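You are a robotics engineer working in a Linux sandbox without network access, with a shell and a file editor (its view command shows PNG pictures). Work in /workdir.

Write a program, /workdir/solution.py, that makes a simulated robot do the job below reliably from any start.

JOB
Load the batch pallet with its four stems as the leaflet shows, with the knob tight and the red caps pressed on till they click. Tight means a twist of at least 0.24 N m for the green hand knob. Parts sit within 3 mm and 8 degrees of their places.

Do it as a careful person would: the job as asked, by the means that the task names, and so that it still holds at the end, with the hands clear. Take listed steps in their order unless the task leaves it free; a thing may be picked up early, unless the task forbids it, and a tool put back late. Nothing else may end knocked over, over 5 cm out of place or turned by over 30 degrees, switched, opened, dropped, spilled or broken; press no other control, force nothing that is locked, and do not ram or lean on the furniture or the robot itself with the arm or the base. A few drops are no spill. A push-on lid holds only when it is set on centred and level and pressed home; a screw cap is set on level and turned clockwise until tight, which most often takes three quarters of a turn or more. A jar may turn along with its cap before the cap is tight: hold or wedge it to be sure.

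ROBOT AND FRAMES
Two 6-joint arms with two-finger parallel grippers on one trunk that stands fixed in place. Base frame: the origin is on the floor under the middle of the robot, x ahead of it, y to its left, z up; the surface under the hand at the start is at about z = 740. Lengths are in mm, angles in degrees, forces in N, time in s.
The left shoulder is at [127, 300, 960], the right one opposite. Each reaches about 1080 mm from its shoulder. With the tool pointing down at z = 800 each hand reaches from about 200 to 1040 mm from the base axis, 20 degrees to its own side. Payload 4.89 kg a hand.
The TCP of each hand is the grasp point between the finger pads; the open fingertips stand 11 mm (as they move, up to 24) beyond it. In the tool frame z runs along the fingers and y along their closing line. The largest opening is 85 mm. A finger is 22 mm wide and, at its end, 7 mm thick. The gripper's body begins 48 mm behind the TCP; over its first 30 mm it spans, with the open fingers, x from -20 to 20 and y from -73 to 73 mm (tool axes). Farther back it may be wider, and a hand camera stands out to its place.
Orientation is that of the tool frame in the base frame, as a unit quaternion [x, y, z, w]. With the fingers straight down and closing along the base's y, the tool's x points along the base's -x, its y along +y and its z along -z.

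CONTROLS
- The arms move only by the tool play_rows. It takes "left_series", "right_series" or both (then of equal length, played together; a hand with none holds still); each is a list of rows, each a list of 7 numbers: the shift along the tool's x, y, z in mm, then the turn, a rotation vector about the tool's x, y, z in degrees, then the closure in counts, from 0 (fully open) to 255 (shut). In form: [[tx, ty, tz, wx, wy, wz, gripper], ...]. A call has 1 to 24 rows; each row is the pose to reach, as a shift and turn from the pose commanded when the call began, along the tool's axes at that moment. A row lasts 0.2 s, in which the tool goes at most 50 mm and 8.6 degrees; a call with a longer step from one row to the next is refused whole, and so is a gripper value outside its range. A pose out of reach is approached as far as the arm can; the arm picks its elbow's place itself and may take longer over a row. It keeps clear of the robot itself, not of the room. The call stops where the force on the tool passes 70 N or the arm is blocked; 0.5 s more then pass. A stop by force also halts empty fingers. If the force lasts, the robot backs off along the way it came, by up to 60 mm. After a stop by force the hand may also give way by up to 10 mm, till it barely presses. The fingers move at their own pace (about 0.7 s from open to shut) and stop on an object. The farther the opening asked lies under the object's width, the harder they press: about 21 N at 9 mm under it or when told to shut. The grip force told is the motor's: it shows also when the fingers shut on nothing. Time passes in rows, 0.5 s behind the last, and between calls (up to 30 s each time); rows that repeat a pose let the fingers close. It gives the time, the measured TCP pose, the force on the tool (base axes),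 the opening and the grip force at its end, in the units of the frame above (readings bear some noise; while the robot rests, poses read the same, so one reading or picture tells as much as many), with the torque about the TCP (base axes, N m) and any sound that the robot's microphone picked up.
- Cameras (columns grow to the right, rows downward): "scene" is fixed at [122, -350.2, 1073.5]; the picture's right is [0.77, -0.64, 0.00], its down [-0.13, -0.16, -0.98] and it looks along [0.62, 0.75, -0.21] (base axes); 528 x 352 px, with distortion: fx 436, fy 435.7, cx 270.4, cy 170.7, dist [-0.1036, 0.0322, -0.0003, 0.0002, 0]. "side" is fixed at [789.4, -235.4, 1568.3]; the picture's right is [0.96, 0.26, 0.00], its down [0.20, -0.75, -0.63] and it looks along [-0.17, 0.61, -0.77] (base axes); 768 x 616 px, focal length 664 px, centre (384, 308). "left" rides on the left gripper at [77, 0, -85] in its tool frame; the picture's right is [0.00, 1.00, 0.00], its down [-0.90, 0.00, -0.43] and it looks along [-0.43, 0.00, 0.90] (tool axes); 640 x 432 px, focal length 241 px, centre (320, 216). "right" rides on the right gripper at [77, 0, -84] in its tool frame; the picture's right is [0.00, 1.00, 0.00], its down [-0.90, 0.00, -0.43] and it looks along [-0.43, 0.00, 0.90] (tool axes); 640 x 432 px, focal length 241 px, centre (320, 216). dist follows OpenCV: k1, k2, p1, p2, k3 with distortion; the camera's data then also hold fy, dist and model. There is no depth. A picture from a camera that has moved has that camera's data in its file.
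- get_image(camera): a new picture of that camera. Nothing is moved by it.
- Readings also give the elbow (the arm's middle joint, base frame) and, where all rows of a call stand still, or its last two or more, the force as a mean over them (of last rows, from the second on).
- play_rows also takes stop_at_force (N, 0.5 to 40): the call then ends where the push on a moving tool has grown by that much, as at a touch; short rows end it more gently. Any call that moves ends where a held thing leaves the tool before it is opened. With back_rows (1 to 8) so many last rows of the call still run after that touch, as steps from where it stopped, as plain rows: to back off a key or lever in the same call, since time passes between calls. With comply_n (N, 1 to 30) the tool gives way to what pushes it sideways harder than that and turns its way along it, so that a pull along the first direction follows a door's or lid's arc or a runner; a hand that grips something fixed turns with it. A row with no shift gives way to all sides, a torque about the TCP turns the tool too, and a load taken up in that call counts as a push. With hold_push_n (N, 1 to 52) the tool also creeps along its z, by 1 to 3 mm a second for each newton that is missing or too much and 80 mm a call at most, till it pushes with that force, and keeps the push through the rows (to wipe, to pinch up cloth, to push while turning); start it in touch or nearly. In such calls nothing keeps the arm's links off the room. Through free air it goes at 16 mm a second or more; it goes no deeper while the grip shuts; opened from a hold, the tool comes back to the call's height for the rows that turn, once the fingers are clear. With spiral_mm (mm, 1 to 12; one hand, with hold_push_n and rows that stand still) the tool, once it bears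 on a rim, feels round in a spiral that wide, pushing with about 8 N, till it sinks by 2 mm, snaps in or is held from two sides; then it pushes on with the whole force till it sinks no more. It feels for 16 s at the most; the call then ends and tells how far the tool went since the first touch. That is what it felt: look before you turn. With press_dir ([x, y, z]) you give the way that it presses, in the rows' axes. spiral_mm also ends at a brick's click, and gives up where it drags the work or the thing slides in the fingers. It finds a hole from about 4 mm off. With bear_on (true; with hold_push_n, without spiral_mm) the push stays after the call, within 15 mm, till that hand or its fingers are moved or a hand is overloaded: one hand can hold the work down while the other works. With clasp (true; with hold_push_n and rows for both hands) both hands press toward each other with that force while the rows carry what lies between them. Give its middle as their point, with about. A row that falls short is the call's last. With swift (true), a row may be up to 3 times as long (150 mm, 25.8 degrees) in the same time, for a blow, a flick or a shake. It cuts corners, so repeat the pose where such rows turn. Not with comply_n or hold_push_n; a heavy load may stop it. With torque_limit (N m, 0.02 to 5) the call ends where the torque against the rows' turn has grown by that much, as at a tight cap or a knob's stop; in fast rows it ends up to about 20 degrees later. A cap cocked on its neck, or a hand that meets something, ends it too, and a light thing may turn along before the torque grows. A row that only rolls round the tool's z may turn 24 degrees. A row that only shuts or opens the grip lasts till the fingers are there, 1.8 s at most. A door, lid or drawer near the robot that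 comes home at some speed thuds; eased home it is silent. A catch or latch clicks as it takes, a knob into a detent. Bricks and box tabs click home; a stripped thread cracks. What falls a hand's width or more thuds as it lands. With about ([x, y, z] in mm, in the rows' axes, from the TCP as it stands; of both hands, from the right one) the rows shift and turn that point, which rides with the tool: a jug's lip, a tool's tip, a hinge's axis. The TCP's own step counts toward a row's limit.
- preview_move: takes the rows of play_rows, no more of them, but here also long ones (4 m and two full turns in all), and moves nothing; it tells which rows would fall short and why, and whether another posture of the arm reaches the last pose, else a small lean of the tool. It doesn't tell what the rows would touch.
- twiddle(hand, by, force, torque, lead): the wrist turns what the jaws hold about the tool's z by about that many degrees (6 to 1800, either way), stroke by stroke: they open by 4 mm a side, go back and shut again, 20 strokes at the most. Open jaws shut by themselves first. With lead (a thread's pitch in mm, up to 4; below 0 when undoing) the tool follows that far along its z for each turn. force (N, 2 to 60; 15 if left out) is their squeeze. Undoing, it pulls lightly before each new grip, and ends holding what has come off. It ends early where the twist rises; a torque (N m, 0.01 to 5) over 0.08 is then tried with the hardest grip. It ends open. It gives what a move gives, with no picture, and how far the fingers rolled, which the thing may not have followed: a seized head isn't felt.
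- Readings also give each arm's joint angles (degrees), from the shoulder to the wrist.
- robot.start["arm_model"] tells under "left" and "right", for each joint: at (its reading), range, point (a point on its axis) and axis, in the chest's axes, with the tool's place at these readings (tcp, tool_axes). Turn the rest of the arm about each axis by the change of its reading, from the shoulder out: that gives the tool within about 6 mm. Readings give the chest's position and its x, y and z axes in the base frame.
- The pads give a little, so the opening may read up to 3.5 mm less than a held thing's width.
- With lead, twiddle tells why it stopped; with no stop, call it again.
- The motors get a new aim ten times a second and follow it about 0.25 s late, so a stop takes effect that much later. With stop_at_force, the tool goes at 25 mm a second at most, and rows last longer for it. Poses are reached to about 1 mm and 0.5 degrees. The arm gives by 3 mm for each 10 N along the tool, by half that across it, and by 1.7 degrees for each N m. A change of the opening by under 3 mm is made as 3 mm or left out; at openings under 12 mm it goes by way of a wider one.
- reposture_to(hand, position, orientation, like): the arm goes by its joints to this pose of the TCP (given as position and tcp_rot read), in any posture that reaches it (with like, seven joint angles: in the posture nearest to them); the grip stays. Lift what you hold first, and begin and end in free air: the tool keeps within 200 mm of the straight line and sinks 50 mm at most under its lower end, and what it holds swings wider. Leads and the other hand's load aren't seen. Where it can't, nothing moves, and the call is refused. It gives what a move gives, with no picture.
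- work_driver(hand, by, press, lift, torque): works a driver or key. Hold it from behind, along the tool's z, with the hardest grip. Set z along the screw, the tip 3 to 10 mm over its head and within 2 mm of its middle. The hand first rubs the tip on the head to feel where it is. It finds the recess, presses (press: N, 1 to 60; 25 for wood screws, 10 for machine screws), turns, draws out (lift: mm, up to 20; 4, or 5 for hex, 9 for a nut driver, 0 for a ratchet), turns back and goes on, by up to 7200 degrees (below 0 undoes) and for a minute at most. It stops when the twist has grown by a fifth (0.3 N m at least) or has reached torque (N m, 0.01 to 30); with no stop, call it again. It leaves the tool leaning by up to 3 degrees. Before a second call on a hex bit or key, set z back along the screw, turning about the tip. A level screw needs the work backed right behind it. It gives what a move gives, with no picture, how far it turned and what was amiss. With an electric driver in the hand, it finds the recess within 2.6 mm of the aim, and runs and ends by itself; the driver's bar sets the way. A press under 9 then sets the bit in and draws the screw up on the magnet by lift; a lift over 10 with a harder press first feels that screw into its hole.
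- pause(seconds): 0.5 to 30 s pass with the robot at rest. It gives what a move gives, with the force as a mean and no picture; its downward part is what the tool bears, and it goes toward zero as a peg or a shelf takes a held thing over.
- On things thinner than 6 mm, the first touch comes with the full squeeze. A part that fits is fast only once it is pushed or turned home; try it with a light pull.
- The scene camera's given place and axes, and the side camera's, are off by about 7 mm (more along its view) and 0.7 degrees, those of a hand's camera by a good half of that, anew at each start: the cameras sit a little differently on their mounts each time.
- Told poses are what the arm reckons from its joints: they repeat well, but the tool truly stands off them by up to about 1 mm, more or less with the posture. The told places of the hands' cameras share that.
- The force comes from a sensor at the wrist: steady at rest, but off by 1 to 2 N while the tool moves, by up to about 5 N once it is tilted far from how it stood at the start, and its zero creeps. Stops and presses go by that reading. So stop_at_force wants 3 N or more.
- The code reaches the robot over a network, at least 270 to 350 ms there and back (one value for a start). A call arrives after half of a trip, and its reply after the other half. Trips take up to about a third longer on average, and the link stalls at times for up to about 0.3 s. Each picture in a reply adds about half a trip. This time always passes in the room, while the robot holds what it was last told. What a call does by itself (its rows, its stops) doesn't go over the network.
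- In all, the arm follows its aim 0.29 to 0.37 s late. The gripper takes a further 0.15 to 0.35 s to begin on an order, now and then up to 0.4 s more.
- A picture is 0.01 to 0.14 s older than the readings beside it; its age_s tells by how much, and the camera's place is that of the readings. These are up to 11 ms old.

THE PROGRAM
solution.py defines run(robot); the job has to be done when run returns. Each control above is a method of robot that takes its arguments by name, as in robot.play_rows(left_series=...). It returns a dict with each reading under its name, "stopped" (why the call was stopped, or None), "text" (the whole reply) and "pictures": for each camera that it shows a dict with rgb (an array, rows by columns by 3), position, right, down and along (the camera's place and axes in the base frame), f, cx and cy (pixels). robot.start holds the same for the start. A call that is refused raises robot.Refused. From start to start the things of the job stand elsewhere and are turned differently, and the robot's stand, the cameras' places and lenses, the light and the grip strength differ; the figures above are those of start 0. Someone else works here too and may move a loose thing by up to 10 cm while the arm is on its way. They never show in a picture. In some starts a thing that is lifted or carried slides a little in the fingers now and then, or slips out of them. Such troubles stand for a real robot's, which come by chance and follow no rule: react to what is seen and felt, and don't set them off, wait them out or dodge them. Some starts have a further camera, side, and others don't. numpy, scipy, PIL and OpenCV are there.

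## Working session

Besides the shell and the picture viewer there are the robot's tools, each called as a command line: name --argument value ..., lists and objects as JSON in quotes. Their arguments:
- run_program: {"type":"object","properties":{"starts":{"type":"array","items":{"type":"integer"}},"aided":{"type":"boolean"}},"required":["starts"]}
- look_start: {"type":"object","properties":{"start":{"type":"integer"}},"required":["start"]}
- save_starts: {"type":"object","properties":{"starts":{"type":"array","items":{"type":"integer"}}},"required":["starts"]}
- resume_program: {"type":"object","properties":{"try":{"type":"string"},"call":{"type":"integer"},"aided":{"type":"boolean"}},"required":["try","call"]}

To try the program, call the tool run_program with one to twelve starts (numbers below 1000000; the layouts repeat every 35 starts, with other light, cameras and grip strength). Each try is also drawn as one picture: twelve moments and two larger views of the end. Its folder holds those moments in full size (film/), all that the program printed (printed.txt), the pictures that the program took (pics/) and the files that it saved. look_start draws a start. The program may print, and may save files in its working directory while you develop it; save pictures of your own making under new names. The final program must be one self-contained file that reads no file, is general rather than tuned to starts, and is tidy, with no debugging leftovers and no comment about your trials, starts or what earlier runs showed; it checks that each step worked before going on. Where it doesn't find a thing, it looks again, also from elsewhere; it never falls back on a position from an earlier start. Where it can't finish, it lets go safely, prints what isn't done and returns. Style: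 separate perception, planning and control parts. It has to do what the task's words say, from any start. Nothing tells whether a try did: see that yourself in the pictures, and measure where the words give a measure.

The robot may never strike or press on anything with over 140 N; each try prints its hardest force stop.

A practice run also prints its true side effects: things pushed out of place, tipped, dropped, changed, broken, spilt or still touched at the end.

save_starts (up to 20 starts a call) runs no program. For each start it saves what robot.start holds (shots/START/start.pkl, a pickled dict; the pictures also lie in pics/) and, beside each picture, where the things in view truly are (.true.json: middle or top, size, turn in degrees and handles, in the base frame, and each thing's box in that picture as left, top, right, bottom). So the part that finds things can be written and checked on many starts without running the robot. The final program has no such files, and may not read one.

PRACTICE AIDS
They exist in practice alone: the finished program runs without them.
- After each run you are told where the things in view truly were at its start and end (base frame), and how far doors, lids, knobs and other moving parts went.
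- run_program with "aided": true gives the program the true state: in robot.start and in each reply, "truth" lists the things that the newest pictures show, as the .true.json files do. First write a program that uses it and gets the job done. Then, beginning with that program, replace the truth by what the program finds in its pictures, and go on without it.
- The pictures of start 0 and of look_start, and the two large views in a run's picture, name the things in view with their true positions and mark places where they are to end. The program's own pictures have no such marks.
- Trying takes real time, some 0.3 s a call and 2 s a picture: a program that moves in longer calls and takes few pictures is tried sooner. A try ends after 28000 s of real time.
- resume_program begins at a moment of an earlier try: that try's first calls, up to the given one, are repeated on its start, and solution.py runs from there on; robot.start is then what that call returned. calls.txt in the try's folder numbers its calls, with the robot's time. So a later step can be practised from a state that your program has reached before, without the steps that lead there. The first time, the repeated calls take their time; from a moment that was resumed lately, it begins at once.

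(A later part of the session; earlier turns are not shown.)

```bash
cd /workdir && ls -la . src dev runs && cat build.sh && cat src/a_base.py
```

```text
.:
total 72
drwxr-xr-x  9 agent agent  4096 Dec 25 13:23 .
drwxr-xr-x 22 root  root   4096 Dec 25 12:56 ..
drwxr-xr-x  2 agent agent  4096 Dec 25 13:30 __pycache__
-rwxr-xr-x  1 agent agent   340 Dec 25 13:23 build.sh
drwxr-xr-x  2 agent agent  4096 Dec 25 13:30 dev
drwxr-xr-x  2 agent agent  4096 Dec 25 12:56 pics
drwxr-xr-x 13 agent agent  4096 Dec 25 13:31 runs
drwxr-xr-x 37 agent agent  4096 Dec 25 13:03 shots
-rw-r--r--  1 agent agent 31718 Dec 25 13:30 solution.py
drwxr-xr-x  2 agent agent  4096 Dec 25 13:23 src
drwxr-xr-x  3 agent agent  4096 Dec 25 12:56 start0

dev:
total 11068
drwxr-xr-x 2 agent agent    4096 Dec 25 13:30 .
drwxr-xr-x 9 agent agent    4096 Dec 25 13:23 ..
-rw-r--r-- 1 agent agent  153598 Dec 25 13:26 a.png
-rw-r--r-- 1 agent agent 1267780 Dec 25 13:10 b.png
-rw-r--r-- 1 agent agent 1599291 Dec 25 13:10 c.png
-rw-r--r-- 1 agent agent     937 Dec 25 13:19 dims1.py
-rw-r--r-- 1 agent agent    1924 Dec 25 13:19 dims2.py
-rw-r--r-- 1 agent agent    2561 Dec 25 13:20 dims3.py
-rw-r--r-- 1 agent agent    3531 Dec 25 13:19 eng0.py
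-rw-r--r-- 1 agent agent    1513 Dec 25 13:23 harness.py
-rw-r--r-- 1 agent agent    3668 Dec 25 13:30 j_mech.py
-rw-r--r-- 1 agent agent     595 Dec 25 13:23 j_post.py
-rw-r--r-- 1 agent agent     749 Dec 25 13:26 j_post2.py
-rw-r--r-- 1 agent agent 2269824 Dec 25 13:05 l1.png
-rw-r--r-- 1 agent agent 2452187 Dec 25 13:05 l2.png
-rw-r--r-- 1 agent agent 2155923 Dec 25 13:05 l3.png
-rw-r--r-- 1 agent agent    1293 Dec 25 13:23 lib.py
-rw-r--r-- 1 agent agent 1363830 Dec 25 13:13 m1.png
-rw-r--r-- 1 agent agent     426 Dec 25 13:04 montage.py
-rw-r--r-- 1 agent agent     559 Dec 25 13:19 par0.pkl
-rw-r--r-- 1 agent agent    1272 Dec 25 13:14 util.py

runs:
total 52
drwxr-xr-x 13 agent agent 4096 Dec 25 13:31 .
drwxr-xr-x  9 agent agent 4096 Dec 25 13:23 ..
drwxr-xr-x  4 agent agent 4096 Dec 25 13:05 003_start0
drwxr-xr-x  4 agent agent 4096 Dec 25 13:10 004_start0
drwxr-xr-x  4 agent agent 4096 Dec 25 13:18 005_start0
drwxr-xr-x  4 agent agent 4096 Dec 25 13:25 006_start0
drwxr-xr-x  4 agent agent 4096 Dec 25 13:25 006_start10
drwxr-xr-x  4 agent agent 4096 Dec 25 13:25 006_start12
drwxr-xr-x  4 agent agent 4096 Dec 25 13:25 006_start20
drwxr-xr-x  4 agent agent 4096 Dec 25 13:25 006_start32
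drwxr-xr-x  4 agent agent 4096 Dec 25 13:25 006_start4
drwxr-xr-x  4 agent agent 4096 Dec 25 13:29 007_start4
drwxr-xr-x  4 agent agent 4096 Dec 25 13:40 008_start24

src:
total 40
drwxr-xr-x 2 agent agent  4096 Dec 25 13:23 .
drwxr-xr-x 9 agent agent  4096 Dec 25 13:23 ..
-rw-r--r-- 1 agent agent 11506 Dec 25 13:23 a_base.py
-rw-r--r-- 1 agent agent     0 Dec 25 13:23 b2_find.py
-rw-r--r-- 1 agent agent  7630 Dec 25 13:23 b_see.py
-rw-r--r-- 1 agent agent  4489 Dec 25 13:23 c_plan.py
-rw-r--r-- 1 agent agent  2900 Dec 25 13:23 d_control.py
#!/bin/bash
# usage: build.sh job.py [resume_try resume_call]
cd /workdir
cat src/a_base.py src/b_see.py src/b2_find.py src/c_plan.py src/d_control.py $1 > solution.py
if [ -n "$2" ]; then echo "RESUME=('$2',$3)" >> solution.py; else echo "RESUME=None" >> solution.py; fi
cat dev/harness.py >> solution.py
python3 -m py_compile solution.py
"""Load the batch pallet as its leaflet shows.

The left hand does the work and finds everything with its own camera. Lengths are in mm, angles
in degrees and forces in N. A pose is a 4 x 4 matrix, in the robot's base frame unless said
otherwise. The file has five parts: geometry, perception, planning, control and the job itself.
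"""
from dataclasses import dataclass, field
from functools import lru_cache
from itertools import product

import cv2
import numpy as np
from scipy.spatial.transform import Rotation

# =================================================================================================
# Geometry: poses, and the shapes of the parts and of the hand
# =================================================================================================

TABLE_Z = 740.0
UP = np.array([0.0, 0.0, 1.0])


def shift(x=0.0, y=0.0, z=0.0):
    pose = np.eye(4)
    pose[:3, 3] = x, y, z
    return pose


def turn(x=0.0, y=0.0, z=0.0):
    """The pose that turns by a rotation vector."""
    pose = np.eye(4)
    pose[:3, :3] = cv2.Rodrigues(np.radians([x, y, z]))[0]
    return pose


def inverse(pose):
    result = np.eye(4)
    result[:3, :3] = pose[:3, :3].T
    result[:3, 3] = -pose[:3, :3].T @ pose[:3, 3]
    return result


def apply(pose, points):
    return np.asarray(points, float) @ pose[:3, :3].T + pose[:3, 3]


def as_step(pose):
    """A pose as six numbers: its shift and its rotation vector."""
    return np.r_[pose[:3, 3], Rotation.from_matrix(pose[:3, :3]).as_rotvec(degrees=True)]


def from_step(step):
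    return shift(*step[:3]) @ turn(*step[3:])


def placed(x, y, z, yaw=0.0):
    return shift(x, y, z) @ turn(z=yaw)


def bearing(vector):
    return np.degrees(np.arctan2(vector[1], vector[0]))


def heading(angle):
    return np.array([np.cos(np.radians(angle)), np.sin(np.radians(angle)), 0.0])


def wrapped(angle, period=360.0):
    return (angle + period / 2) % period - period / 2


def tilt_of(pose):
    return np.degrees(np.arccos(np.clip(pose[2, 2], -1, 1)))


def apart(a, b):
    """The level distance between two points."""
    return float(np.hypot(a[0] - b[0], a[1] - b[1]))


def spaced(a, b, spacing):
    """Values or points from a to b, both included, at most so far apart."""
    return np.linspace(a, b, int(np.ceil(np.linalg.norm(np.subtract(b, a)) / spacing)) + 1)


def segment(a, b, spacing, trim=0.0):
    """Points along a straight edge, and their tangents."""
    a, b = np.asarray(a, float), np.asarray(b, float)
    length = np.linalg.norm(b - a)
    count = max(1, round((length - 2 * trim) / spacing))
    along = trim + (np.arange(count) + 0.5) / count * (length - 2 * trim)
    tangent = (b - a) / length
    return a + along[:, None] * tangent, np.tile(tangent, (count, 1))


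def ring(radius, z, spacing):
    """Points round a level circle, and their tangents."""
    count = 4 * max(3, round(np.pi / 2 * radius / spacing))
    angle = np.arange(count) * 2 * np.pi / count
    cos, sin, zero = np.cos(angle), np.sin(angle), np.zeros(count)
    return np.c_[radius * cos, radius * sin, zero + z], np.c_[-sin, cos, zero]


class Block:
    """A box on its own z axis. A hollow one is cut out of the solids and shows only its mouth."""

    def __init__(self, length, width, bottom, top, pose=np.eye(4), hollow=False):
        self.half = np.array([length, width]) / 2
        self.bottom, self.top, self.pose, self.hollow = bottom, top, pose, hollow

    def depth(self, points):
        x, y, z = np.moveaxis(points, -1, 0)
        return np.minimum(np.minimum(self.half[0] - abs(x), self.half[1] - abs(y)),
                          np.minimum(z - self.bottom, np.inf if self.hollow else self.top - z))

    def skin(self, spacing):
        corners = self.half * [(1, 1), (-1, 1), (-1, -1), (1, -1)]
        for z in spaced(self.bottom, self.top, spacing):
            for a, b in zip(corners, np.roll(corners, 1, axis=0)):
                yield spaced((*a, z), (*b, z), spacing)

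    def edges(self, eye, spacing):
        corners = self.half * [(1, 1), (-1, 1), (-1, -1), (1, -1)]
        for a, b in zip(corners, np.roll(corners, 1, axis=0)):
            yield segment((*a, self.top), (*b, self.top), spacing, 1.0)
            if not self.hollow:
                yield segment((*a, self.bottom), (*b, self.bottom), spacing, 1.0)
                yield segment((*a, self.bottom), (*a, self.top), spacing, 1.0)


class Lathe:
    """A turned body, given by (radius, z) pairs from the bottom up; rims are its sharp rings."""

    def __init__(self, profile, rims=None, pose=np.eye(4), hollow=False):
        self.profile = np.array(profile, float)
        self.rims = range(len(profile)) if rims is None else rims
        self.pose, self.hollow = pose, hollow

    def depth(self, points):
        x, y, z = np.moveaxis(points, -1, 0)
        radii, heights = self.profile.T
        return np.minimum(np.interp(z, heights, radii) - np.hypot(x, y),
                          np.minimum(z - heights[0], np.inf if self.hollow else heights[-1] - z))

    def skin(self, spacing):
        radii, heights = self.profile.T
        for z in spaced(heights[0], heights[-1], spacing):
            yield ring(np.interp(z, heights, radii), z, spacing)[0]
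        for radius in np.arange(radii[-1] - 2 * spacing, 0, -2 * spacing):
            yield ring(radius, heights[-1], 2 * spacing)[0]

    def edges(self, eye, spacing):
        if self.hollow:
            yield ring(*self.profile[-1], spacing)
            return
        for index in self.rims:
            yield ring(*self.profile[index], spacing)
        reach, side = max(np.hypot(*eye[:2]), 1e-6), bearing(eye)
        for (r0, z0), (r1, z1) in zip(self.profile, self.profile[1:]):
            grazing = (r0 + (r1 - r0) * (eye[2] - z0) / (z1 - z0)) / reach
            if abs(grazing) < 0.95 and z1 - z0 > 2.5:
                for sign in (1, -1):
                    out = heading(side + sign * np.degrees(np.arccos(grazing)))
                    yield segment(r0 * out + z0 * UP, r1 * out + z1 * UP, spacing, 0.3)


class Shape:
    """A body made of pieces. A part's frame has its origin under its middle and z upward."""

    RAY = np.r_[np.arange(0.5, 6, 0.75), np.arange(6, 30, 2.0), np.arange(30, 450, 4.0)]

    def __init__(self, *pieces):
        self.pieces = pieces
        self.skin = np.vstack([apply(piece.pose, points) for piece in pieces if not piece.hollow
                               for points in piece.skin(4.0)])
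        self.middle = (self.skin.min(axis=0) + self.skin.max(axis=0)) / 2
        self.radius = np.linalg.norm(self.skin - self.middle, axis=1).max() + 2

    def depth(self, points):
        """How deep the points lie in the body; below zero outside."""
        solid = np.full(points.shape[:-1], -np.inf)
        for piece in self.pieces:
            depth = piece.depth(apply(inverse(piece.pose), points))
            solid = np.minimum(solid, -depth) if piece.hollow else np.maximum(solid, depth)
        return solid

    def hides(self, points, eye, slack=0.12):
        """Tells which of the points the body hides from the eye."""
        length = np.linalg.norm(eye - points, axis=1)
        toward = (eye - points) / length[:, None]
        closest = np.einsum("ij,ij->i", self.middle - points, toward)
        miss = np.sum((self.middle - points) ** 2, axis=1) - closest ** 2
        near = (miss[:, None] + (self.RAY - closest[:, None]) ** 2 < self.radius ** 2)
        ray, step = np.nonzero(near & (self.RAY < length[:, None]))
        hidden = np.zeros(len(points), bool)
        hidden[ray[self.depth(points[ray] + self.RAY[step, None] * toward[ray]) > slack]] = True
        return hidden

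    def edges(self, eye, spacing):
        """The edge points that can be seen from the eye, and their tangents."""
        points, tangents = [], []
        for piece in self.pieces:
            for spots, ways in piece.edges(apply(inverse(piece.pose), eye), spacing):
                points.append(apply(piece.pose, spots))
                tangents.append(ways @ piece.pose[:3, :3].T)
        points, tangents = np.vstack(points), np.vstack(tangents)
        seen = ~self.hides(points, eye)
        return points[seen], tangents[seen]


def fingertip(gap):
    """How far the fingertips stand beyond the TCP at this opening."""
    return np.sqrt(57.5 ** 2 - (gap / 2 - 5.5) ** 2) - 33.0


def link(a, b, width, thickness):
    """A bar of the finger linkage between two (y, z) joints."""
    length = np.hypot(b[0] - a[0], b[1] - a[1])
    pose = shift(0, *a) @ turn(x=-np.degrees(np.arctan2(b[0] - a[0], b[1] - a[1])))
    return Block(width, thickness, -thickness / 2, length + thickness / 2, pose)


@lru_cache(maxsize=None)
def hand_shape(gap):
    """The fingers, their linkage and the gripper's body in the tool frame."""
    half, tip = gap / 2, fingertip(gap)
    elbow = np.array([55.2, -63.5]) + gap / 85 * np.array([6.9, -23.8])
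    pieces = [Lathe([(42, -145), (42, -84), (30, -66)]), Block(40, 60, -84, -60)]
    for side in (1, -1):
        mirror = np.array([side, 1])
        knuckle = mirror * (half + 25.7, tip - 51)
        pieces += [Block(22, 7.5, tip - 38, tip, shift(y=side * (half + 3.75))),
                   link(mirror * (half + 8, tip - 30), knuckle, 27, 11),
                   link(mirror * (13.2, -77.5), mirror * (half + 7.7, tip - 44.5), 39, 12),
                   link(knuckle, mirror * elbow, 27, 12),
                   link(mirror * elbow, mirror * (30.6, -83.5), 27, 12)]
    return Shape(*pieces)


CAMERA_MOUNT = shift(77, 0, -85) @ turn(y=-25.5) @ turn(z=90)
CAMERA_BODY = Shape(Block(44, 44, -40, 8, CAMERA_MOUNT), Block(100, 30, -135, -100, shift(x=10)))

PALLET_TOP, PALLET_RADIUS, POST_TOP = 22.0, 85.0, 79.0
POCKETS = [turn(z=90 * k) @ shift(55, 0, PALLET_TOP) for k in range(4)]
PEG_HOLE = turn(z=-45) @ shift(68, 0, PALLET_TOP)

SHAPES = {
    "pallet": Shape(Lathe([(PALLET_RADIUS, 0), (PALLET_RADIUS, PALLET_TOP)], rims=[1]),
                    *[Block(40.5, 24.5, -8, 0, pocket, hollow=True) for pocket in POCKETS],
                    Lathe([(4.0, -16), (4.0, 0)], pose=PEG_HOLE, hollow=True),
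                    Lathe([(3.85, PALLET_TOP), (3.85, POST_TOP - 0.8)], rims=[1])),
    "nest": Shape(Block(39.7, 23.7, 0.3, 21.7), Block(30.7, 14.7, 12, 21.7, hollow=True)),
    "stem": Shape(Block(29.4, 13.3, 0.2, 12.8),
                  Lathe([(3.05, 12.8), (4, 25), (5.85, 35), (7.3, 45), (7.55, 53), (6.4, 60),
                         (4.5, 68)], rims=[]),
                  Lathe([(6.0, 68), (5.6, 78.8), (4.8, 80)], rims=[0, 2])),
    "disc": Shape(Lathe([(43.8, 0.5), (43.8, 5.8)]), Lathe([(15, 5.8), (15, 19.8)], rims=[1]),
                  Lathe([(4.3, -1), (4.3, 19.8)], hollow=True)),
    "washer": Shape(Lathe([(11.85, 0.4), (11.85, 7.7)]),
                    Lathe([(4.5, -1), (4.5, 7.7)], hollow=True)),
    "knob": Shape(Lathe([(10, 0), (10, 6.4)], rims=[0]),
                  Lathe([(15.9, 6.4), (15.9, 18.5), (13.5, 22.2)])),
    "cap": Shape(Lathe([(8.5, 0.6), (8.5, 15.5), (7.1, 17)], rims=[0, 1])),
    "peg": Shape(Lathe([(3.7, 0.8), (3.7, 15)], rims=[0]), Lathe([(8.9, 15), (8.9, 35.3)])),
}


@dataclass(eq=False)
class Thing:
    """A part, or the pallet, and where it is."""
    kind: str
    pose: np.ndarray

    @property
    def shape(self):
        return SHAPES[self.kind]

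    @property
    def middle(self):
        return apply(self.pose, self.shape.middle)

    @property
    def yaw(self):
        return bearing(self.pose[:3, 0])
```

```bash
cd /workdir && cat src/b_see.py src/c_plan.py src/d_control.py
```

```text
# =================================================================================================
# Perception: fitting the shapes to the edges in the hand camera's pictures
# =================================================================================================

CLEAR_EDGE = 0.08  # contrast per pixel, relative to the brightness around, of a trusted edge
ON_TABLE = (5.0, 5.0, 0.0, 0.0, 0.0, 20.0)  # how far a fit may shift and turn a resting part


class Mount:
    """Where the camera sits in the tool frame; all views share one, which calibration refines."""

    def __init__(self):
        self.pose = CAMERA_MOUNT.copy()


class View:
    """One picture of the hand camera, with the pose of the tool when it was taken."""

    def __init__(self, picture, mount, gap):
        told = shift(*picture["position"])
        axes = np.column_stack([picture["right"], picture["down"], picture["along"]])
        told[:3, :3] = Rotation.from_matrix(axes).as_matrix()
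        self.tool, self.mount = told @ inverse(CAMERA_MOUNT), mount
        self.hand = hand_shape(round(gap))
        self.focal, self.centre = picture["f"], np.array([picture["cx"], picture["cy"]]) - 0.5
        self.rgb = np.asarray(picture["rgb"], np.float32)
        if "dist" in picture:
            matrix = np.array([[self.focal, 0, self.centre[0]], [0, picture["fy"], self.centre[1]],
                               [0, 0, 1]])
            square = matrix.copy()
            square[1, 1] = self.focal
            self.rgb = cv2.undistort(self.rgb, matrix, np.asarray(picture["dist"]), None, square)
        red, green, blue = np.moveaxis(cv2.GaussianBlur(self.rgb, (0, 0), 0.6), -1, 0)
        self.opponent = np.dstack([(red + green + blue) / 3, 1.3 * (red - green),
                                   1.3 * (blue - (red + green) / 2)])

    @property
    def camera(self):
        return self.tool @ self.mount.pose

    @property
    def eye(self):
        return self.camera[:3, 3]

    def project(self, points, mount_step=np.eye(4)):
        local = apply(inverse(self.camera @ mount_step), points)
        return self.centre + self.focal * local[..., :2] / np.maximum(local[..., 2:], 1e-3)

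    def cast(self, pixels, z):
        """The points at height z that these pixels show."""
        flat = (np.asarray(pixels, float) - self.centre) / self.focal
        rays = flat @ self.camera[:3, :2].T + self.camera[:3, 2]
        return self.eye + rays * (z - self.eye[2]) / np.minimum(rays[..., 2:], -1e-3)

    def framed(self, pixels, margin=4):
        size = np.array(self.rgb.shape[1::-1])
        return np.all((pixels > margin) & (pixels < size - 1 - margin), axis=-1)

    def shows(self, points, others=()):
        """Tells which points lie in the picture with neither the hand nor the others in front."""
        seen = self.framed(self.project(points))
        covers = [(self.hand, self.tool)] + [(thing.shape, thing.pose) for thing in others]
        for shape, pose in covers:
            back = inverse(pose)
            seen[seen] = ~shape.hides(apply(back, points[seen]), apply(back, self.eye), -0.8)
        return seen

    def outline(self, thing, others=(), spacing=2.5):
        """The visible edge points of a thing, their pixels and the edges' normals there."""
        scale = np.linalg.norm(thing.middle - self.eye) / self.focal
        points, tangents = thing.shape.edges(apply(inverse(thing.pose), self.eye), spacing * scale)
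        points, tangents = apply(thing.pose, points), tangents @ thing.pose[:3, :3].T
        seen = self.shows(points, [other for other in others if other is not thing])
        points, pixels = points[seen], self.project(points[seen])
        along = self.project(points + 0.1 * tangents[seen]) - pixels
        along /= np.maximum(np.linalg.norm(along, axis=1), 1e-9)[:, None]
        return points, pixels, along[:, ::-1] * (-1, 1)

    def contrast(self, pixels, normals, offsets):
        """The contrast across the edges, at evenly spaced offsets (pixels) along their normals."""
        step = offsets[1] - offsets[0]
        half = max(1, round(0.5 / step))
        stations = offsets[0] + step * np.arange(-half, len(offsets) + half)
        line = pixels[:, None] + stations[:, None] * normals[:, None]
        sideways = 0.8 * normals[:, None, ::-1] * (-1, 1)
        profile = sum(cv2.remap(self.opponent, (line + k * sideways).astype(np.float32), None,
                                cv2.INTER_CUBIC, borderMode=cv2.BORDER_REPLICATE)
                      for k in (-1, 0, 1)) / 3
        change = np.linalg.norm(profile[:, 2 * half:] - profile[:, :-2 * half], axis=-1)
        return change / (2 * half * step) / (profile[..., 0].mean(axis=1, keepdims=True) + 30)

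    def nearest_edges(self, pixels, normals, reach):
        """For each pixel the way along its normal to the likeliest edge, and that edge's weight."""
        offsets = np.arange(-reach - 0.5, reach + 0.6, 0.25)
        contrast = self.contrast(pixels, normals, offsets)
        before, here, after = contrast[:, :-2], contrast[:, 1:-1], contrast[:, 2:]
        merit = ((here >= before) & (here > after)) * here
        merit *= np.exp(-1.5 * (offsets[1:-1] / reach) ** 2)
        best = np.arange(len(pixels)), merit.argmax(axis=1)
        bend = np.minimum(before[best] - 2 * here[best] + after[best], -1e-9)
        offset = offsets[1:-1][best[1]] + 0.125 * np.clip((before[best] - after[best]) / bend, -2, 2)
        return offset, np.minimum(here[best] / CLEAR_EDGE, 1) ** 2 * (merit[best] > 0)


def fit(thing, views, others=(), spread=ON_TABLE, axes=np.eye(4), reaches=(5, 3, 2, 1.5),
        mount_spread=(0.0,) * 6):
    """Moves the thing onto the edges in the views and returns the share of its edges found there.

    spread tells how far it may shift and turn along the axes of the pose given as axes. With a
    mount_spread the camera's mount is fitted too.
    """
    spread = np.r_[spread, mount_spread]
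    free = np.flatnonzero(spread)
    nudges = 1e-2 * np.eye(12)[free]
    pivot = shift(*(thing.middle - axes[:3, 3])) @ axes
    mount, first_pose, first_mount = views[0].mount, thing.pose, views[0].mount.pose
    total, support = np.zeros(12), 0.0
    for reach in reaches:
        slopes, offsets, weights = [], [], []
        for view in views:
            points, pixels, normals = view.outline(thing, others)
            if len(points) < 8:
                continue
            offset, weight = view.nearest_edges(pixels, normals, reach)
            moved = [view.project(apply(pivot @ from_step(nudge[:6]) @ inverse(pivot), points),
                                  from_step(nudge[6:])) for nudge in nudges]
            slopes.append(np.sum((np.array(moved) - pixels) * normals, axis=-1).T / 1e-2)
            offsets.append(offset)
            weights.append(weight)
        if not slopes:
            return 0.0
        slopes, offsets, weights = map(np.concatenate, (slopes, offsets, weights))
        step, prior = np.zeros(len(free)), 1 / spread[free] ** 2
        for softness in (reach, reach / 2, reach / 3, reach / 4, reach / 4):
            trust = weights / (1 + ((offsets - slopes @ step) / softness) ** 2)
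            step = np.linalg.solve(slopes.T @ (slopes * trust[:, None]) + np.diag(prior),
                                   slopes.T @ (trust * offsets) - prior * total[free])
        total[free] += step
        thing.pose = pivot @ from_step(total[:6]) @ inverse(pivot) @ first_pose
        mount.pose = first_mount @ from_step(total[6:])
        support = float(np.mean(weights * (abs(offsets - slopes @ step) < 0.9)))
    return support


# =================================================================================================
# Planning: the arm's linkage, clearances, grasps and paths
# =================================================================================================

FINGERS_DOWN = turn(y=180)


def tool_pose(position, yaw=0.0, lean=(0.0, 0.0)):
    """The tool pointing down, turned by yaw (0: camera toward the robot), then leant."""
    return shift(*position) @ turn(*lean) @ turn(z=yaw) @ FINGERS_DOWN


def yaw_and_lean(pose):
    """The yaw and the lean from which tool_pose builds this pose."""
    axis = np.cross(-UP, pose[:3, 2])
    lean = axis[:2] / max(np.linalg.norm(axis), 1e-9) * tilt_of(pose @ FINGERS_DOWN)
    return bearing((turn(*-lean) @ pose @ FINGERS_DOWN)[:3, 0]), lean


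@dataclass
class Posture:
    swing: float  # the bearing of the arm's plane
    roll: float  # the last joint's angle
    slack: float  # how much farther the arm could stretch
    limbs: list  # (from, to, radius) of each limb


class Linkage:
    """The arm's kinematics with the elbow up, from the model that the robot tells."""

    def __init__(self, start, side):
        model = start["arm_model"][side]
        points, axes = np.array(model["point"]) + start["chest position"], np.array(model["axis"])
        self.base = np.r_[points[0, :2], points[1, 2]]
        wrist = points[5] + axes[5] * ((points[6] - points[5]) @ axes[5])
        self.upper, self.fore = (np.linalg.norm(np.cross(points[b] - points[a], axes[1]))
                                 for a, b in ((1, 3), (3, 4)))
        self.shoulder_aside, self.elbow_aside, self.wrist_aside = (
            (point - self.base) @ axes[1] for point in (points[1], points[3], wrist))
        self.wrist_link = np.linalg.norm(wrist - points[5])
        self.tool_length = np.linalg.norm(np.add(model["tcp"], start["chest position"]) - wrist)

    def wrist(self, pose):
        return apply(pose, (0, 0, -self.tool_length))

    def solve(self, pose):
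        """The posture that reaches the pose, or None."""
        wrist = self.wrist(pose)
        distance = apart(wrist, self.base)
        if distance < abs(self.wrist_aside) + 20:
            return None
        swing = bearing(wrist - self.base) - np.degrees(np.arcsin(self.wrist_aside / distance))
        ahead, left = heading(swing), heading(swing + 90)
        bend_axis = np.cross(pose[:3, 2], left)
        if np.linalg.norm(bend_axis) < 0.35:
            return None
        bend_axis /= np.linalg.norm(bend_axis)
        knuckle = wrist - self.wrist_link * bend_axis
        out, up = (knuckle - self.base) @ ahead, knuckle[2] - self.base[2]
        span = np.hypot(out, up)
        if not 130 < span < self.upper + self.fore:
            return None
        rise = np.arctan2(up, out) + np.arccos(
            (self.upper ** 2 + span ** 2 - self.fore ** 2) / (2 * self.upper * span))
        elbow = self.base + self.upper * (np.cos(rise) * ahead + np.sin(rise) * UP)
        forearm_end = knuckle + (self.elbow_aside - self.wrist_aside) * left
        limbs = [(self.base + self.shoulder_aside * left, elbow + self.shoulder_aside * left, 60),
                 (elbow + self.elbow_aside * left, forearm_end, 40),
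                 (forearm_end + 15 * left, knuckle, 45), (knuckle, wrist, 45),
                 (wrist, apply(pose, (0, 0, -140)), 45)]
        roll = np.degrees(np.arctan2(bend_axis @ pose[:3, 1], -bend_axis @ pose[:3, 0]))
        return Posture(swing, -roll, self.upper + self.fore - span, limbs)

    def path(self, start, goal, stride=40.0):
        """Poses from start to goal: the wrist goes straight and its last joint stays in range."""
        ends = []
        for pose in (start, goal):
            yaw, lean = yaw_and_lean(pose)
            posture = self.solve(pose)
            if posture:
                yaw = posture.swing + posture.roll + wrapped(yaw - posture.swing - posture.roll)
            ends.append(np.r_[self.wrist(pose)[:2], pose[2, 3], yaw, lean])
        change = ends[1] - ends[0]
        turning = np.linalg.norm(change[4:])
        count = max(np.linalg.norm(goal[:3, 3] - start[:3, 3]) / stride + turning / 60,
                    (abs(change[3]) + turning) / 8.0, 0.5)
        poses = []
        for x, y, z, yaw, *lean in np.linspace(*ends, int(np.ceil(count)) + 1)[1:]:
            pose = tool_pose((0, 0, z), yaw, lean)
            poses.append(shift(*((x, y) - self.wrist(pose)[:2])) @ pose)
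        return poses


# =================================================================================================
# Control: the hand's moves
# =================================================================================================

class Trouble(Exception):
    """A step did not work out."""


class Hand:
    """One hand. It keeps track of the commanded pose, since rows are relative to that."""

    def __init__(self, robot, side):
        self.robot, self.side = robot, side
        self.linkage, self.mount = Linkage(robot.start, side), Mount()
        self.reply, self.bias, self.closure, self.looks = robot.start, np.zeros(3), 0.0, 0
        self.aim = self.pose

    @property
    def pose(self):
        """The tool's measured pose."""
        pose = shift(*(self.reply[self.side + "_position"] + self.bias))
        pose[:3, :3] = Rotation.from_quat(self.reply[self.side + "_tcp_rot"]).as_matrix()
        return pose

    @property
    def gap(self):
        return self.reply[self.side + "_finger_gap"]

    @property
    def force(self):
        return np.array(self.reply[self.side + "_ft_force"])

    def note(self, reply, aim=None):
        """Takes in a reply; where the tool isn't at the aim, its measured pose becomes the aim."""
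        self.reply = reply
        miss = None if aim is None else as_step(inverse(aim) @ self.pose)
        if miss is None or np.linalg.norm(miss[:3]) > 1.6 or np.linalg.norm(miss[3:]) > 0.7:
            aim, self.looks = self.pose, 0
        self.aim = aim
        return reply

    def play(self, poses, **options):
        """Plays rows through the poses, in several calls if need be, and returns the last reply."""
        for first in range(0, len(poses), 24):
            batch = poses[first:first + 24]
            rows = [[*as_step(inverse(self.aim) @ pose).tolist(), self.closure] for pose in batch]
            reply = self.robot.play_rows(**{self.side + "_series": rows}, **options)
            guided = reply["stopped"] or "hold_push_n" in options
            self.note(reply, None if guided else batch[-1])
            if reply["stopped"]:
                break
        return self.reply

    def move(self, *goals, stride=40.0, **options):
        poses = [self.aim]
        for goal in goals:
            poses += self.linkage.path(poses[-1], goal, stride)
        return self.play(poses[1:], **options)

    def open_to(self, gap):
        self.closure = float(np.clip(round(255 * (1 - gap / 85)), 0, 255))
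        return self.play([self.aim])

    def look(self):
        picture = self.robot.get_image(camera=self.side)["pictures"][self.side]
        view = View(picture, self.mount, self.gap)
        self.bias += 0.5 * (view.tool[:3, 3] - self.pose[:3, 3])
        miss = as_step(inverse(self.aim) @ view.tool)
        self.looks += 1
        self.aim = self.aim @ from_step(miss * max(1 / self.looks, 0.3))
        return view
```

```bash
cd /workdir && cat dev/harness.py dev/j_mech.py dev/lib.py dev/util.py; ls runs/008_start24 runs/008_start24/film
```

```text
# ---- development harness (not part of the final program) ----
import pickle as _pk, traceback as _tb, time as _time
class _Rec:
    def __init__(s, robot, replay=None):
        s._r = robot; s.log = []; s.Refused = robot.Refused; s.start = robot.start; s._replay = list(replay or [])
        if replay: s.start = s._replay.pop(0)[2]
        s.log.append(('start', {}, s.start))
    def __getattr__(s, name):
        def call(**kw):
            if s._replay:
                n, k, r = s._replay.pop(0)
                assert n == name, ('replay differs', len(s.log), n, name)
            else:
                try: r = getattr(s._r, name)(**kw)
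                except s.Refused as e: r = ('refused', str(e))
            s.log.append((name, kw, r))
            if isinstance(r, tuple): raise s.Refused(r[1])
            return r
        return call
_out = open('log.txt', 'w') if not globals().get('OFFLINE') else None
def dbg(*a):
    print(f'[{len(REC.log)-1}]' if REC else '', *[np.round(x, 2) if isinstance(x, (np.ndarray, float)) else x for x in a], file=_out, flush=True)
REC = None
_run = run
def run(robot):
    global REC
    replay = None
    if RESUME: replay = _pk.load(open(f'/workdir/runs/{RESUME[0]}/rec.pkl', 'rb'))[:RESUME[1] + 1]
    REC = _Rec(robot, replay)
    t0 = _time.process_time()
    try: _run(REC)
    except Exception: dbg(_tb.format_exc()); print(_tb.format_exc()[-600:])
    finally:
        dbg('cpu', _time.process_time() - t0)
        _pk.dump(REC.log, open('rec.pkl', 'wb'))

KIND={'pallet':'pallet','nest':'nest','stem':'stem','disc':'disc','washer':'washer','peg':'peg','cap':'cap'}
def truth_things(tr):
    return [Thing(KIND[t['name'].split()[-1]],placed(*t['centre'][:2],740,t['yaw'])) for t in tr if t['name'].split()[-1] in KIND]
def extra(r):
    return [l for l in r['text'].split('\n') if not l.startswith(('left_','right_','chest','clock','left joints allow','stops so'))]
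def viewpoint(point,yaw,height,angle=12,lean=(0,0)):
    R=tool_pose((0,0,0),yaw,lean)
    return shift(*(point-apply(R,(77-height*np.tan(np.radians(angle)),0,height-85))))@R
GRIP={'nest':(24,10.5),'stem':(12,66.5),'disc':(30,8),'washer':(24,1.5),'knob':(32,8),'cap':(17,4),'peg':(18,19)}
def run(robot):
    R=Hand(robot,'right'); L=Hand(robot,'left')
    R.move(tool_pose((430,-400,1100)))
    things=truth_things(robot.start['truth'])
    pal=[t for t in things if t.kind=='pallet'][0]
    c=apply(pal.pose,(0,0,22)); V=[]
    for yaw,lean in ((-80,(0,0)),(0,(0,-25)),(0,(0,0)),(80,(0,0))):
        L.move(viewpoint(c,yaw,205,18,lean)); V.append(L.look())
    s=fit(pal,V,spread=(5,5,1.5,0,0,10),reaches=(9,7,5,3,2,1.5),mount_spread=(4,4,4,1,1,1))
    dbg('calib',s,as_step(inverse(CAMERA_MOUNT)@L.mount.pose),pal.pose[:3,3],pal.yaw)
    Z=pal.pose[2,3]
    for t in things: t.pose[2,3]=Z
    def up(z=900):
        p=L.aim.copy(); p[2,3]=z; L.move(p)
    def pick(t,yaw):
        w,tipz=GRIP[t.kind]
        L.closure=0
        vp=viewpoint(t.middle,yaw,165 if t.kind=='stem' else 150,22)
        p=vp.copy(); p[2,3]=900; L.move(p,vp); v=L.look()
        s=fit(t,[v],things,reaches=(7,5,3,2,1.5)); dbg('see',t.kind,s,t.pose[:3,3],t.yaw)
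        if t.kind=='nest': yaw=t.yaw+180*round((yaw-t.yaw)/180)
        g=tool_pose((*t.pose[:2,3],Z+tipz+fingertip(w)),yaw)
        L.open_to(w+18)
        L.move(shift(z=vp[2,3]-g[2,3])@g,g,stride=20)
        r=L.open_to(0); dbg('grip',L.gap,r['left_gripper_force'],L.force,extra(r))
        v=L.look(); held=inverse(v.tool)@t.pose
        dbg('held',as_step(held@FINGERS_DOWN)); held[1,3]=0
        inhand(t,held,v)
        up(); return held
    def inhand(t,held,v):
        u=Thing(t.kind,v.tool@held); s=fit(u,[v],spread=(3,1,3,3,8,3 if t.kind in('nest','stem') else 0),axes=v.tool)
        dbg('inhand',s,as_step(inverse(v.tool)@u.pose@inverse(held)))
    def insert(t,held,rel,push,spiral=4,above=25,**kw):
        yaw=yaw_and_lean(pal.pose@rel@inverse(held))[0]
        if abs(wrapped(yaw-10))>90: rel=rel@turn(z=180)
        g=pal.pose@rel@inverse(held)
        p=g.copy(); p[2,3]=max(900,g[2,3]+70); up(p[2,3]); L.move(p,shift(z=above)@g)
        v=L.look(); t.pose=v.tool@held; old=pal.pose
        s=fit(pal,[v],things,spread=(2,2,.3,0,0,3)); dbg('pallet',s,as_step(inverse(old)@pal.pose))
        inhand(t,held,v)
        g=pal.pose@rel@inverse(held)
        L.move(shift(z=2.5)@g,stride=10)
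        t0=L.reply['clock']
        r=L.play([L.aim]*4,hold_push_n=push,spiral_mm=spiral)
        dbg('insert',r['clock']-t0,'sunk',(L.pose-g)[:3,3],L.force,r['left_ft_torque'],L.gap,extra(r))
        t.pose=L.pose@held
    def release(t):
        L.open_to(GRIP[t.kind][0]+12); p=shift(z=45)@L.aim; L.move(p); L.closure=0; L.play([L.aim]); v=L.look()
        s=fit(t,[v],things,spread=(2,2,3,3,3,3)); dbg('after',s,as_step(inverse(pal.pose)@t.pose)); up()
    for k,t in enumerate([t for t in things if t.kind=='nest']):
        held=pick(t,10+wrapped(t.yaw-10,180)); insert(t,held,POCKETS[k],10); release(t)
    for k,t in enumerate([t for t in things if t.kind=='stem']):
        held=pick(t,10+wrapped(t.yaw-10,180)); insert(t,held,POCKETS[k]@shift(z=15),8); release(t)
    MORE(locals())
def MORE(l): pass
import sys; sys.path.insert(0,'/workdir/dev')
from util import *
for _f in ('a_base','b_see','b2_find','c_plan','d_control'): exec(compile(open(f'/workdir/src/{_f}.py').read(),f'/workdir/src/{_f}.py','exec'))
def dbg(*a): print(*[np.round(x, 2) if isinstance(x, (np.ndarray, float)) else x for x in a])
import glob
def rec(name):
    return pickle.load(open(sorted(glob.glob(f'/workdir/runs/{name}*/rec.pkl'))[-1],'rb'))
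def views_of(log,mount):
    out=[];gap=85
    for i,(n,k,r) in enumerate(log):
        if isinstance(r,tuple): continue
        gap=r.get('left_finger_gap',gap)
        if n=='get_image' and k['camera']=='left':
            v=View(r['pictures']['left'],mount,gap); v.call=i; out.append(v)
    return out
def draw(v,things,others=(),size=400,full=False,pad=1.2):
    uv=np.vstack([v.outline(t,others)[1] for t in things]) if things else np.zeros((0,2))
    img=v.rgb.clip(0,255).astype(np.uint8)
    if full or not len(uv):
        im=img.copy()
        for q in uv: im[int(round(q[1])),int(round(q[0]))]=(0,255,255)
        return im
    c=(uv.max(0)+uv.min(0))/2; half=(uv.max(0)-uv.min(0)).max()/2*pad+3
    im=crop(img,c,half,size).copy()
    for q in (uv-c)*size/2/half+size/2: cv2.circle(im,(int(q[0]*16),int(q[1]*16)),14,(0,255,255),-1,cv2.LINE_AA,4)
    return im
import numpy as np, cv2, pickle
def proj(p,X):
    d=np.asarray(X,float)-p['position']
    z=d@p['along']
    return np.stack([p['cx']+p['f']*(d@p['right'])/z,p['cy']+p['f']*(d@p['down'])/z],-1)
def grid(ims,n):
    h=max(i.shape[0] for i in ims); w=max(i.shape[1] for i in ims)
    ims=[np.pad(i,((0,h-i.shape[0]),(0,w-i.shape[1]),(0,0))) for i in ims]
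    while len(ims)%n: ims.append(np.zeros_like(ims[0]))
    return np.vstack([np.hstack(ims[i:i+n]) for i in range(0,len(ims),n)])
def crop(img,c,half,size):
    s=size/(2*half)
    M=np.array([[s,0,size/2-s*c[0]],[0,s,size/2-s*c[1]]])
    return cv2.warpAffine(img,M,(size,size),flags=cv2.INTER_CUBIC)
def save(f,rgb): cv2.imwrite(f,np.ascontiguousarray(rgb[:,:,::-1]))
def ortho(p,z,x0,x1,y0,y1,res=1.0):
    xs=np.arange(x1,x0,-res); ys=np.arange(y1,y0,-res)
    X,Y=np.meshgrid(xs,ys,indexing='ij')
    P=np.stack([X,Y,np.full_like(X,z)],-1)
    uv=proj(p,P).astype(np.float32)-.5
    uv[((P-p['position'])@p['along'])<10]=-99
    return cv2.remap(p['rgb'],uv[...,0],uv[...,1],cv2.INTER_LINEAR)
def truth(i):
    import glob,json
    T={}
    for f in glob.glob(f'/workdir/shots/{i}/pics/*.true.json'):
        for t in json.load(open(f))['things']: T[(t['name'],tuple(t['centre']))]=t
    return list(T.values())
runs/008_start24:
calls.txt
film
film.png
log.txt
pics
printed.txt
rec.pkl
solution.py

runs/008_start24/film:
00_0s.png
01_22s.png
02_57s.png
03_67s.png
04_90s.png
05_107s.png
06_131s.png
07_159s.png
08_202s.png
09_226s.png
10_290s.png
11_343s.png
```

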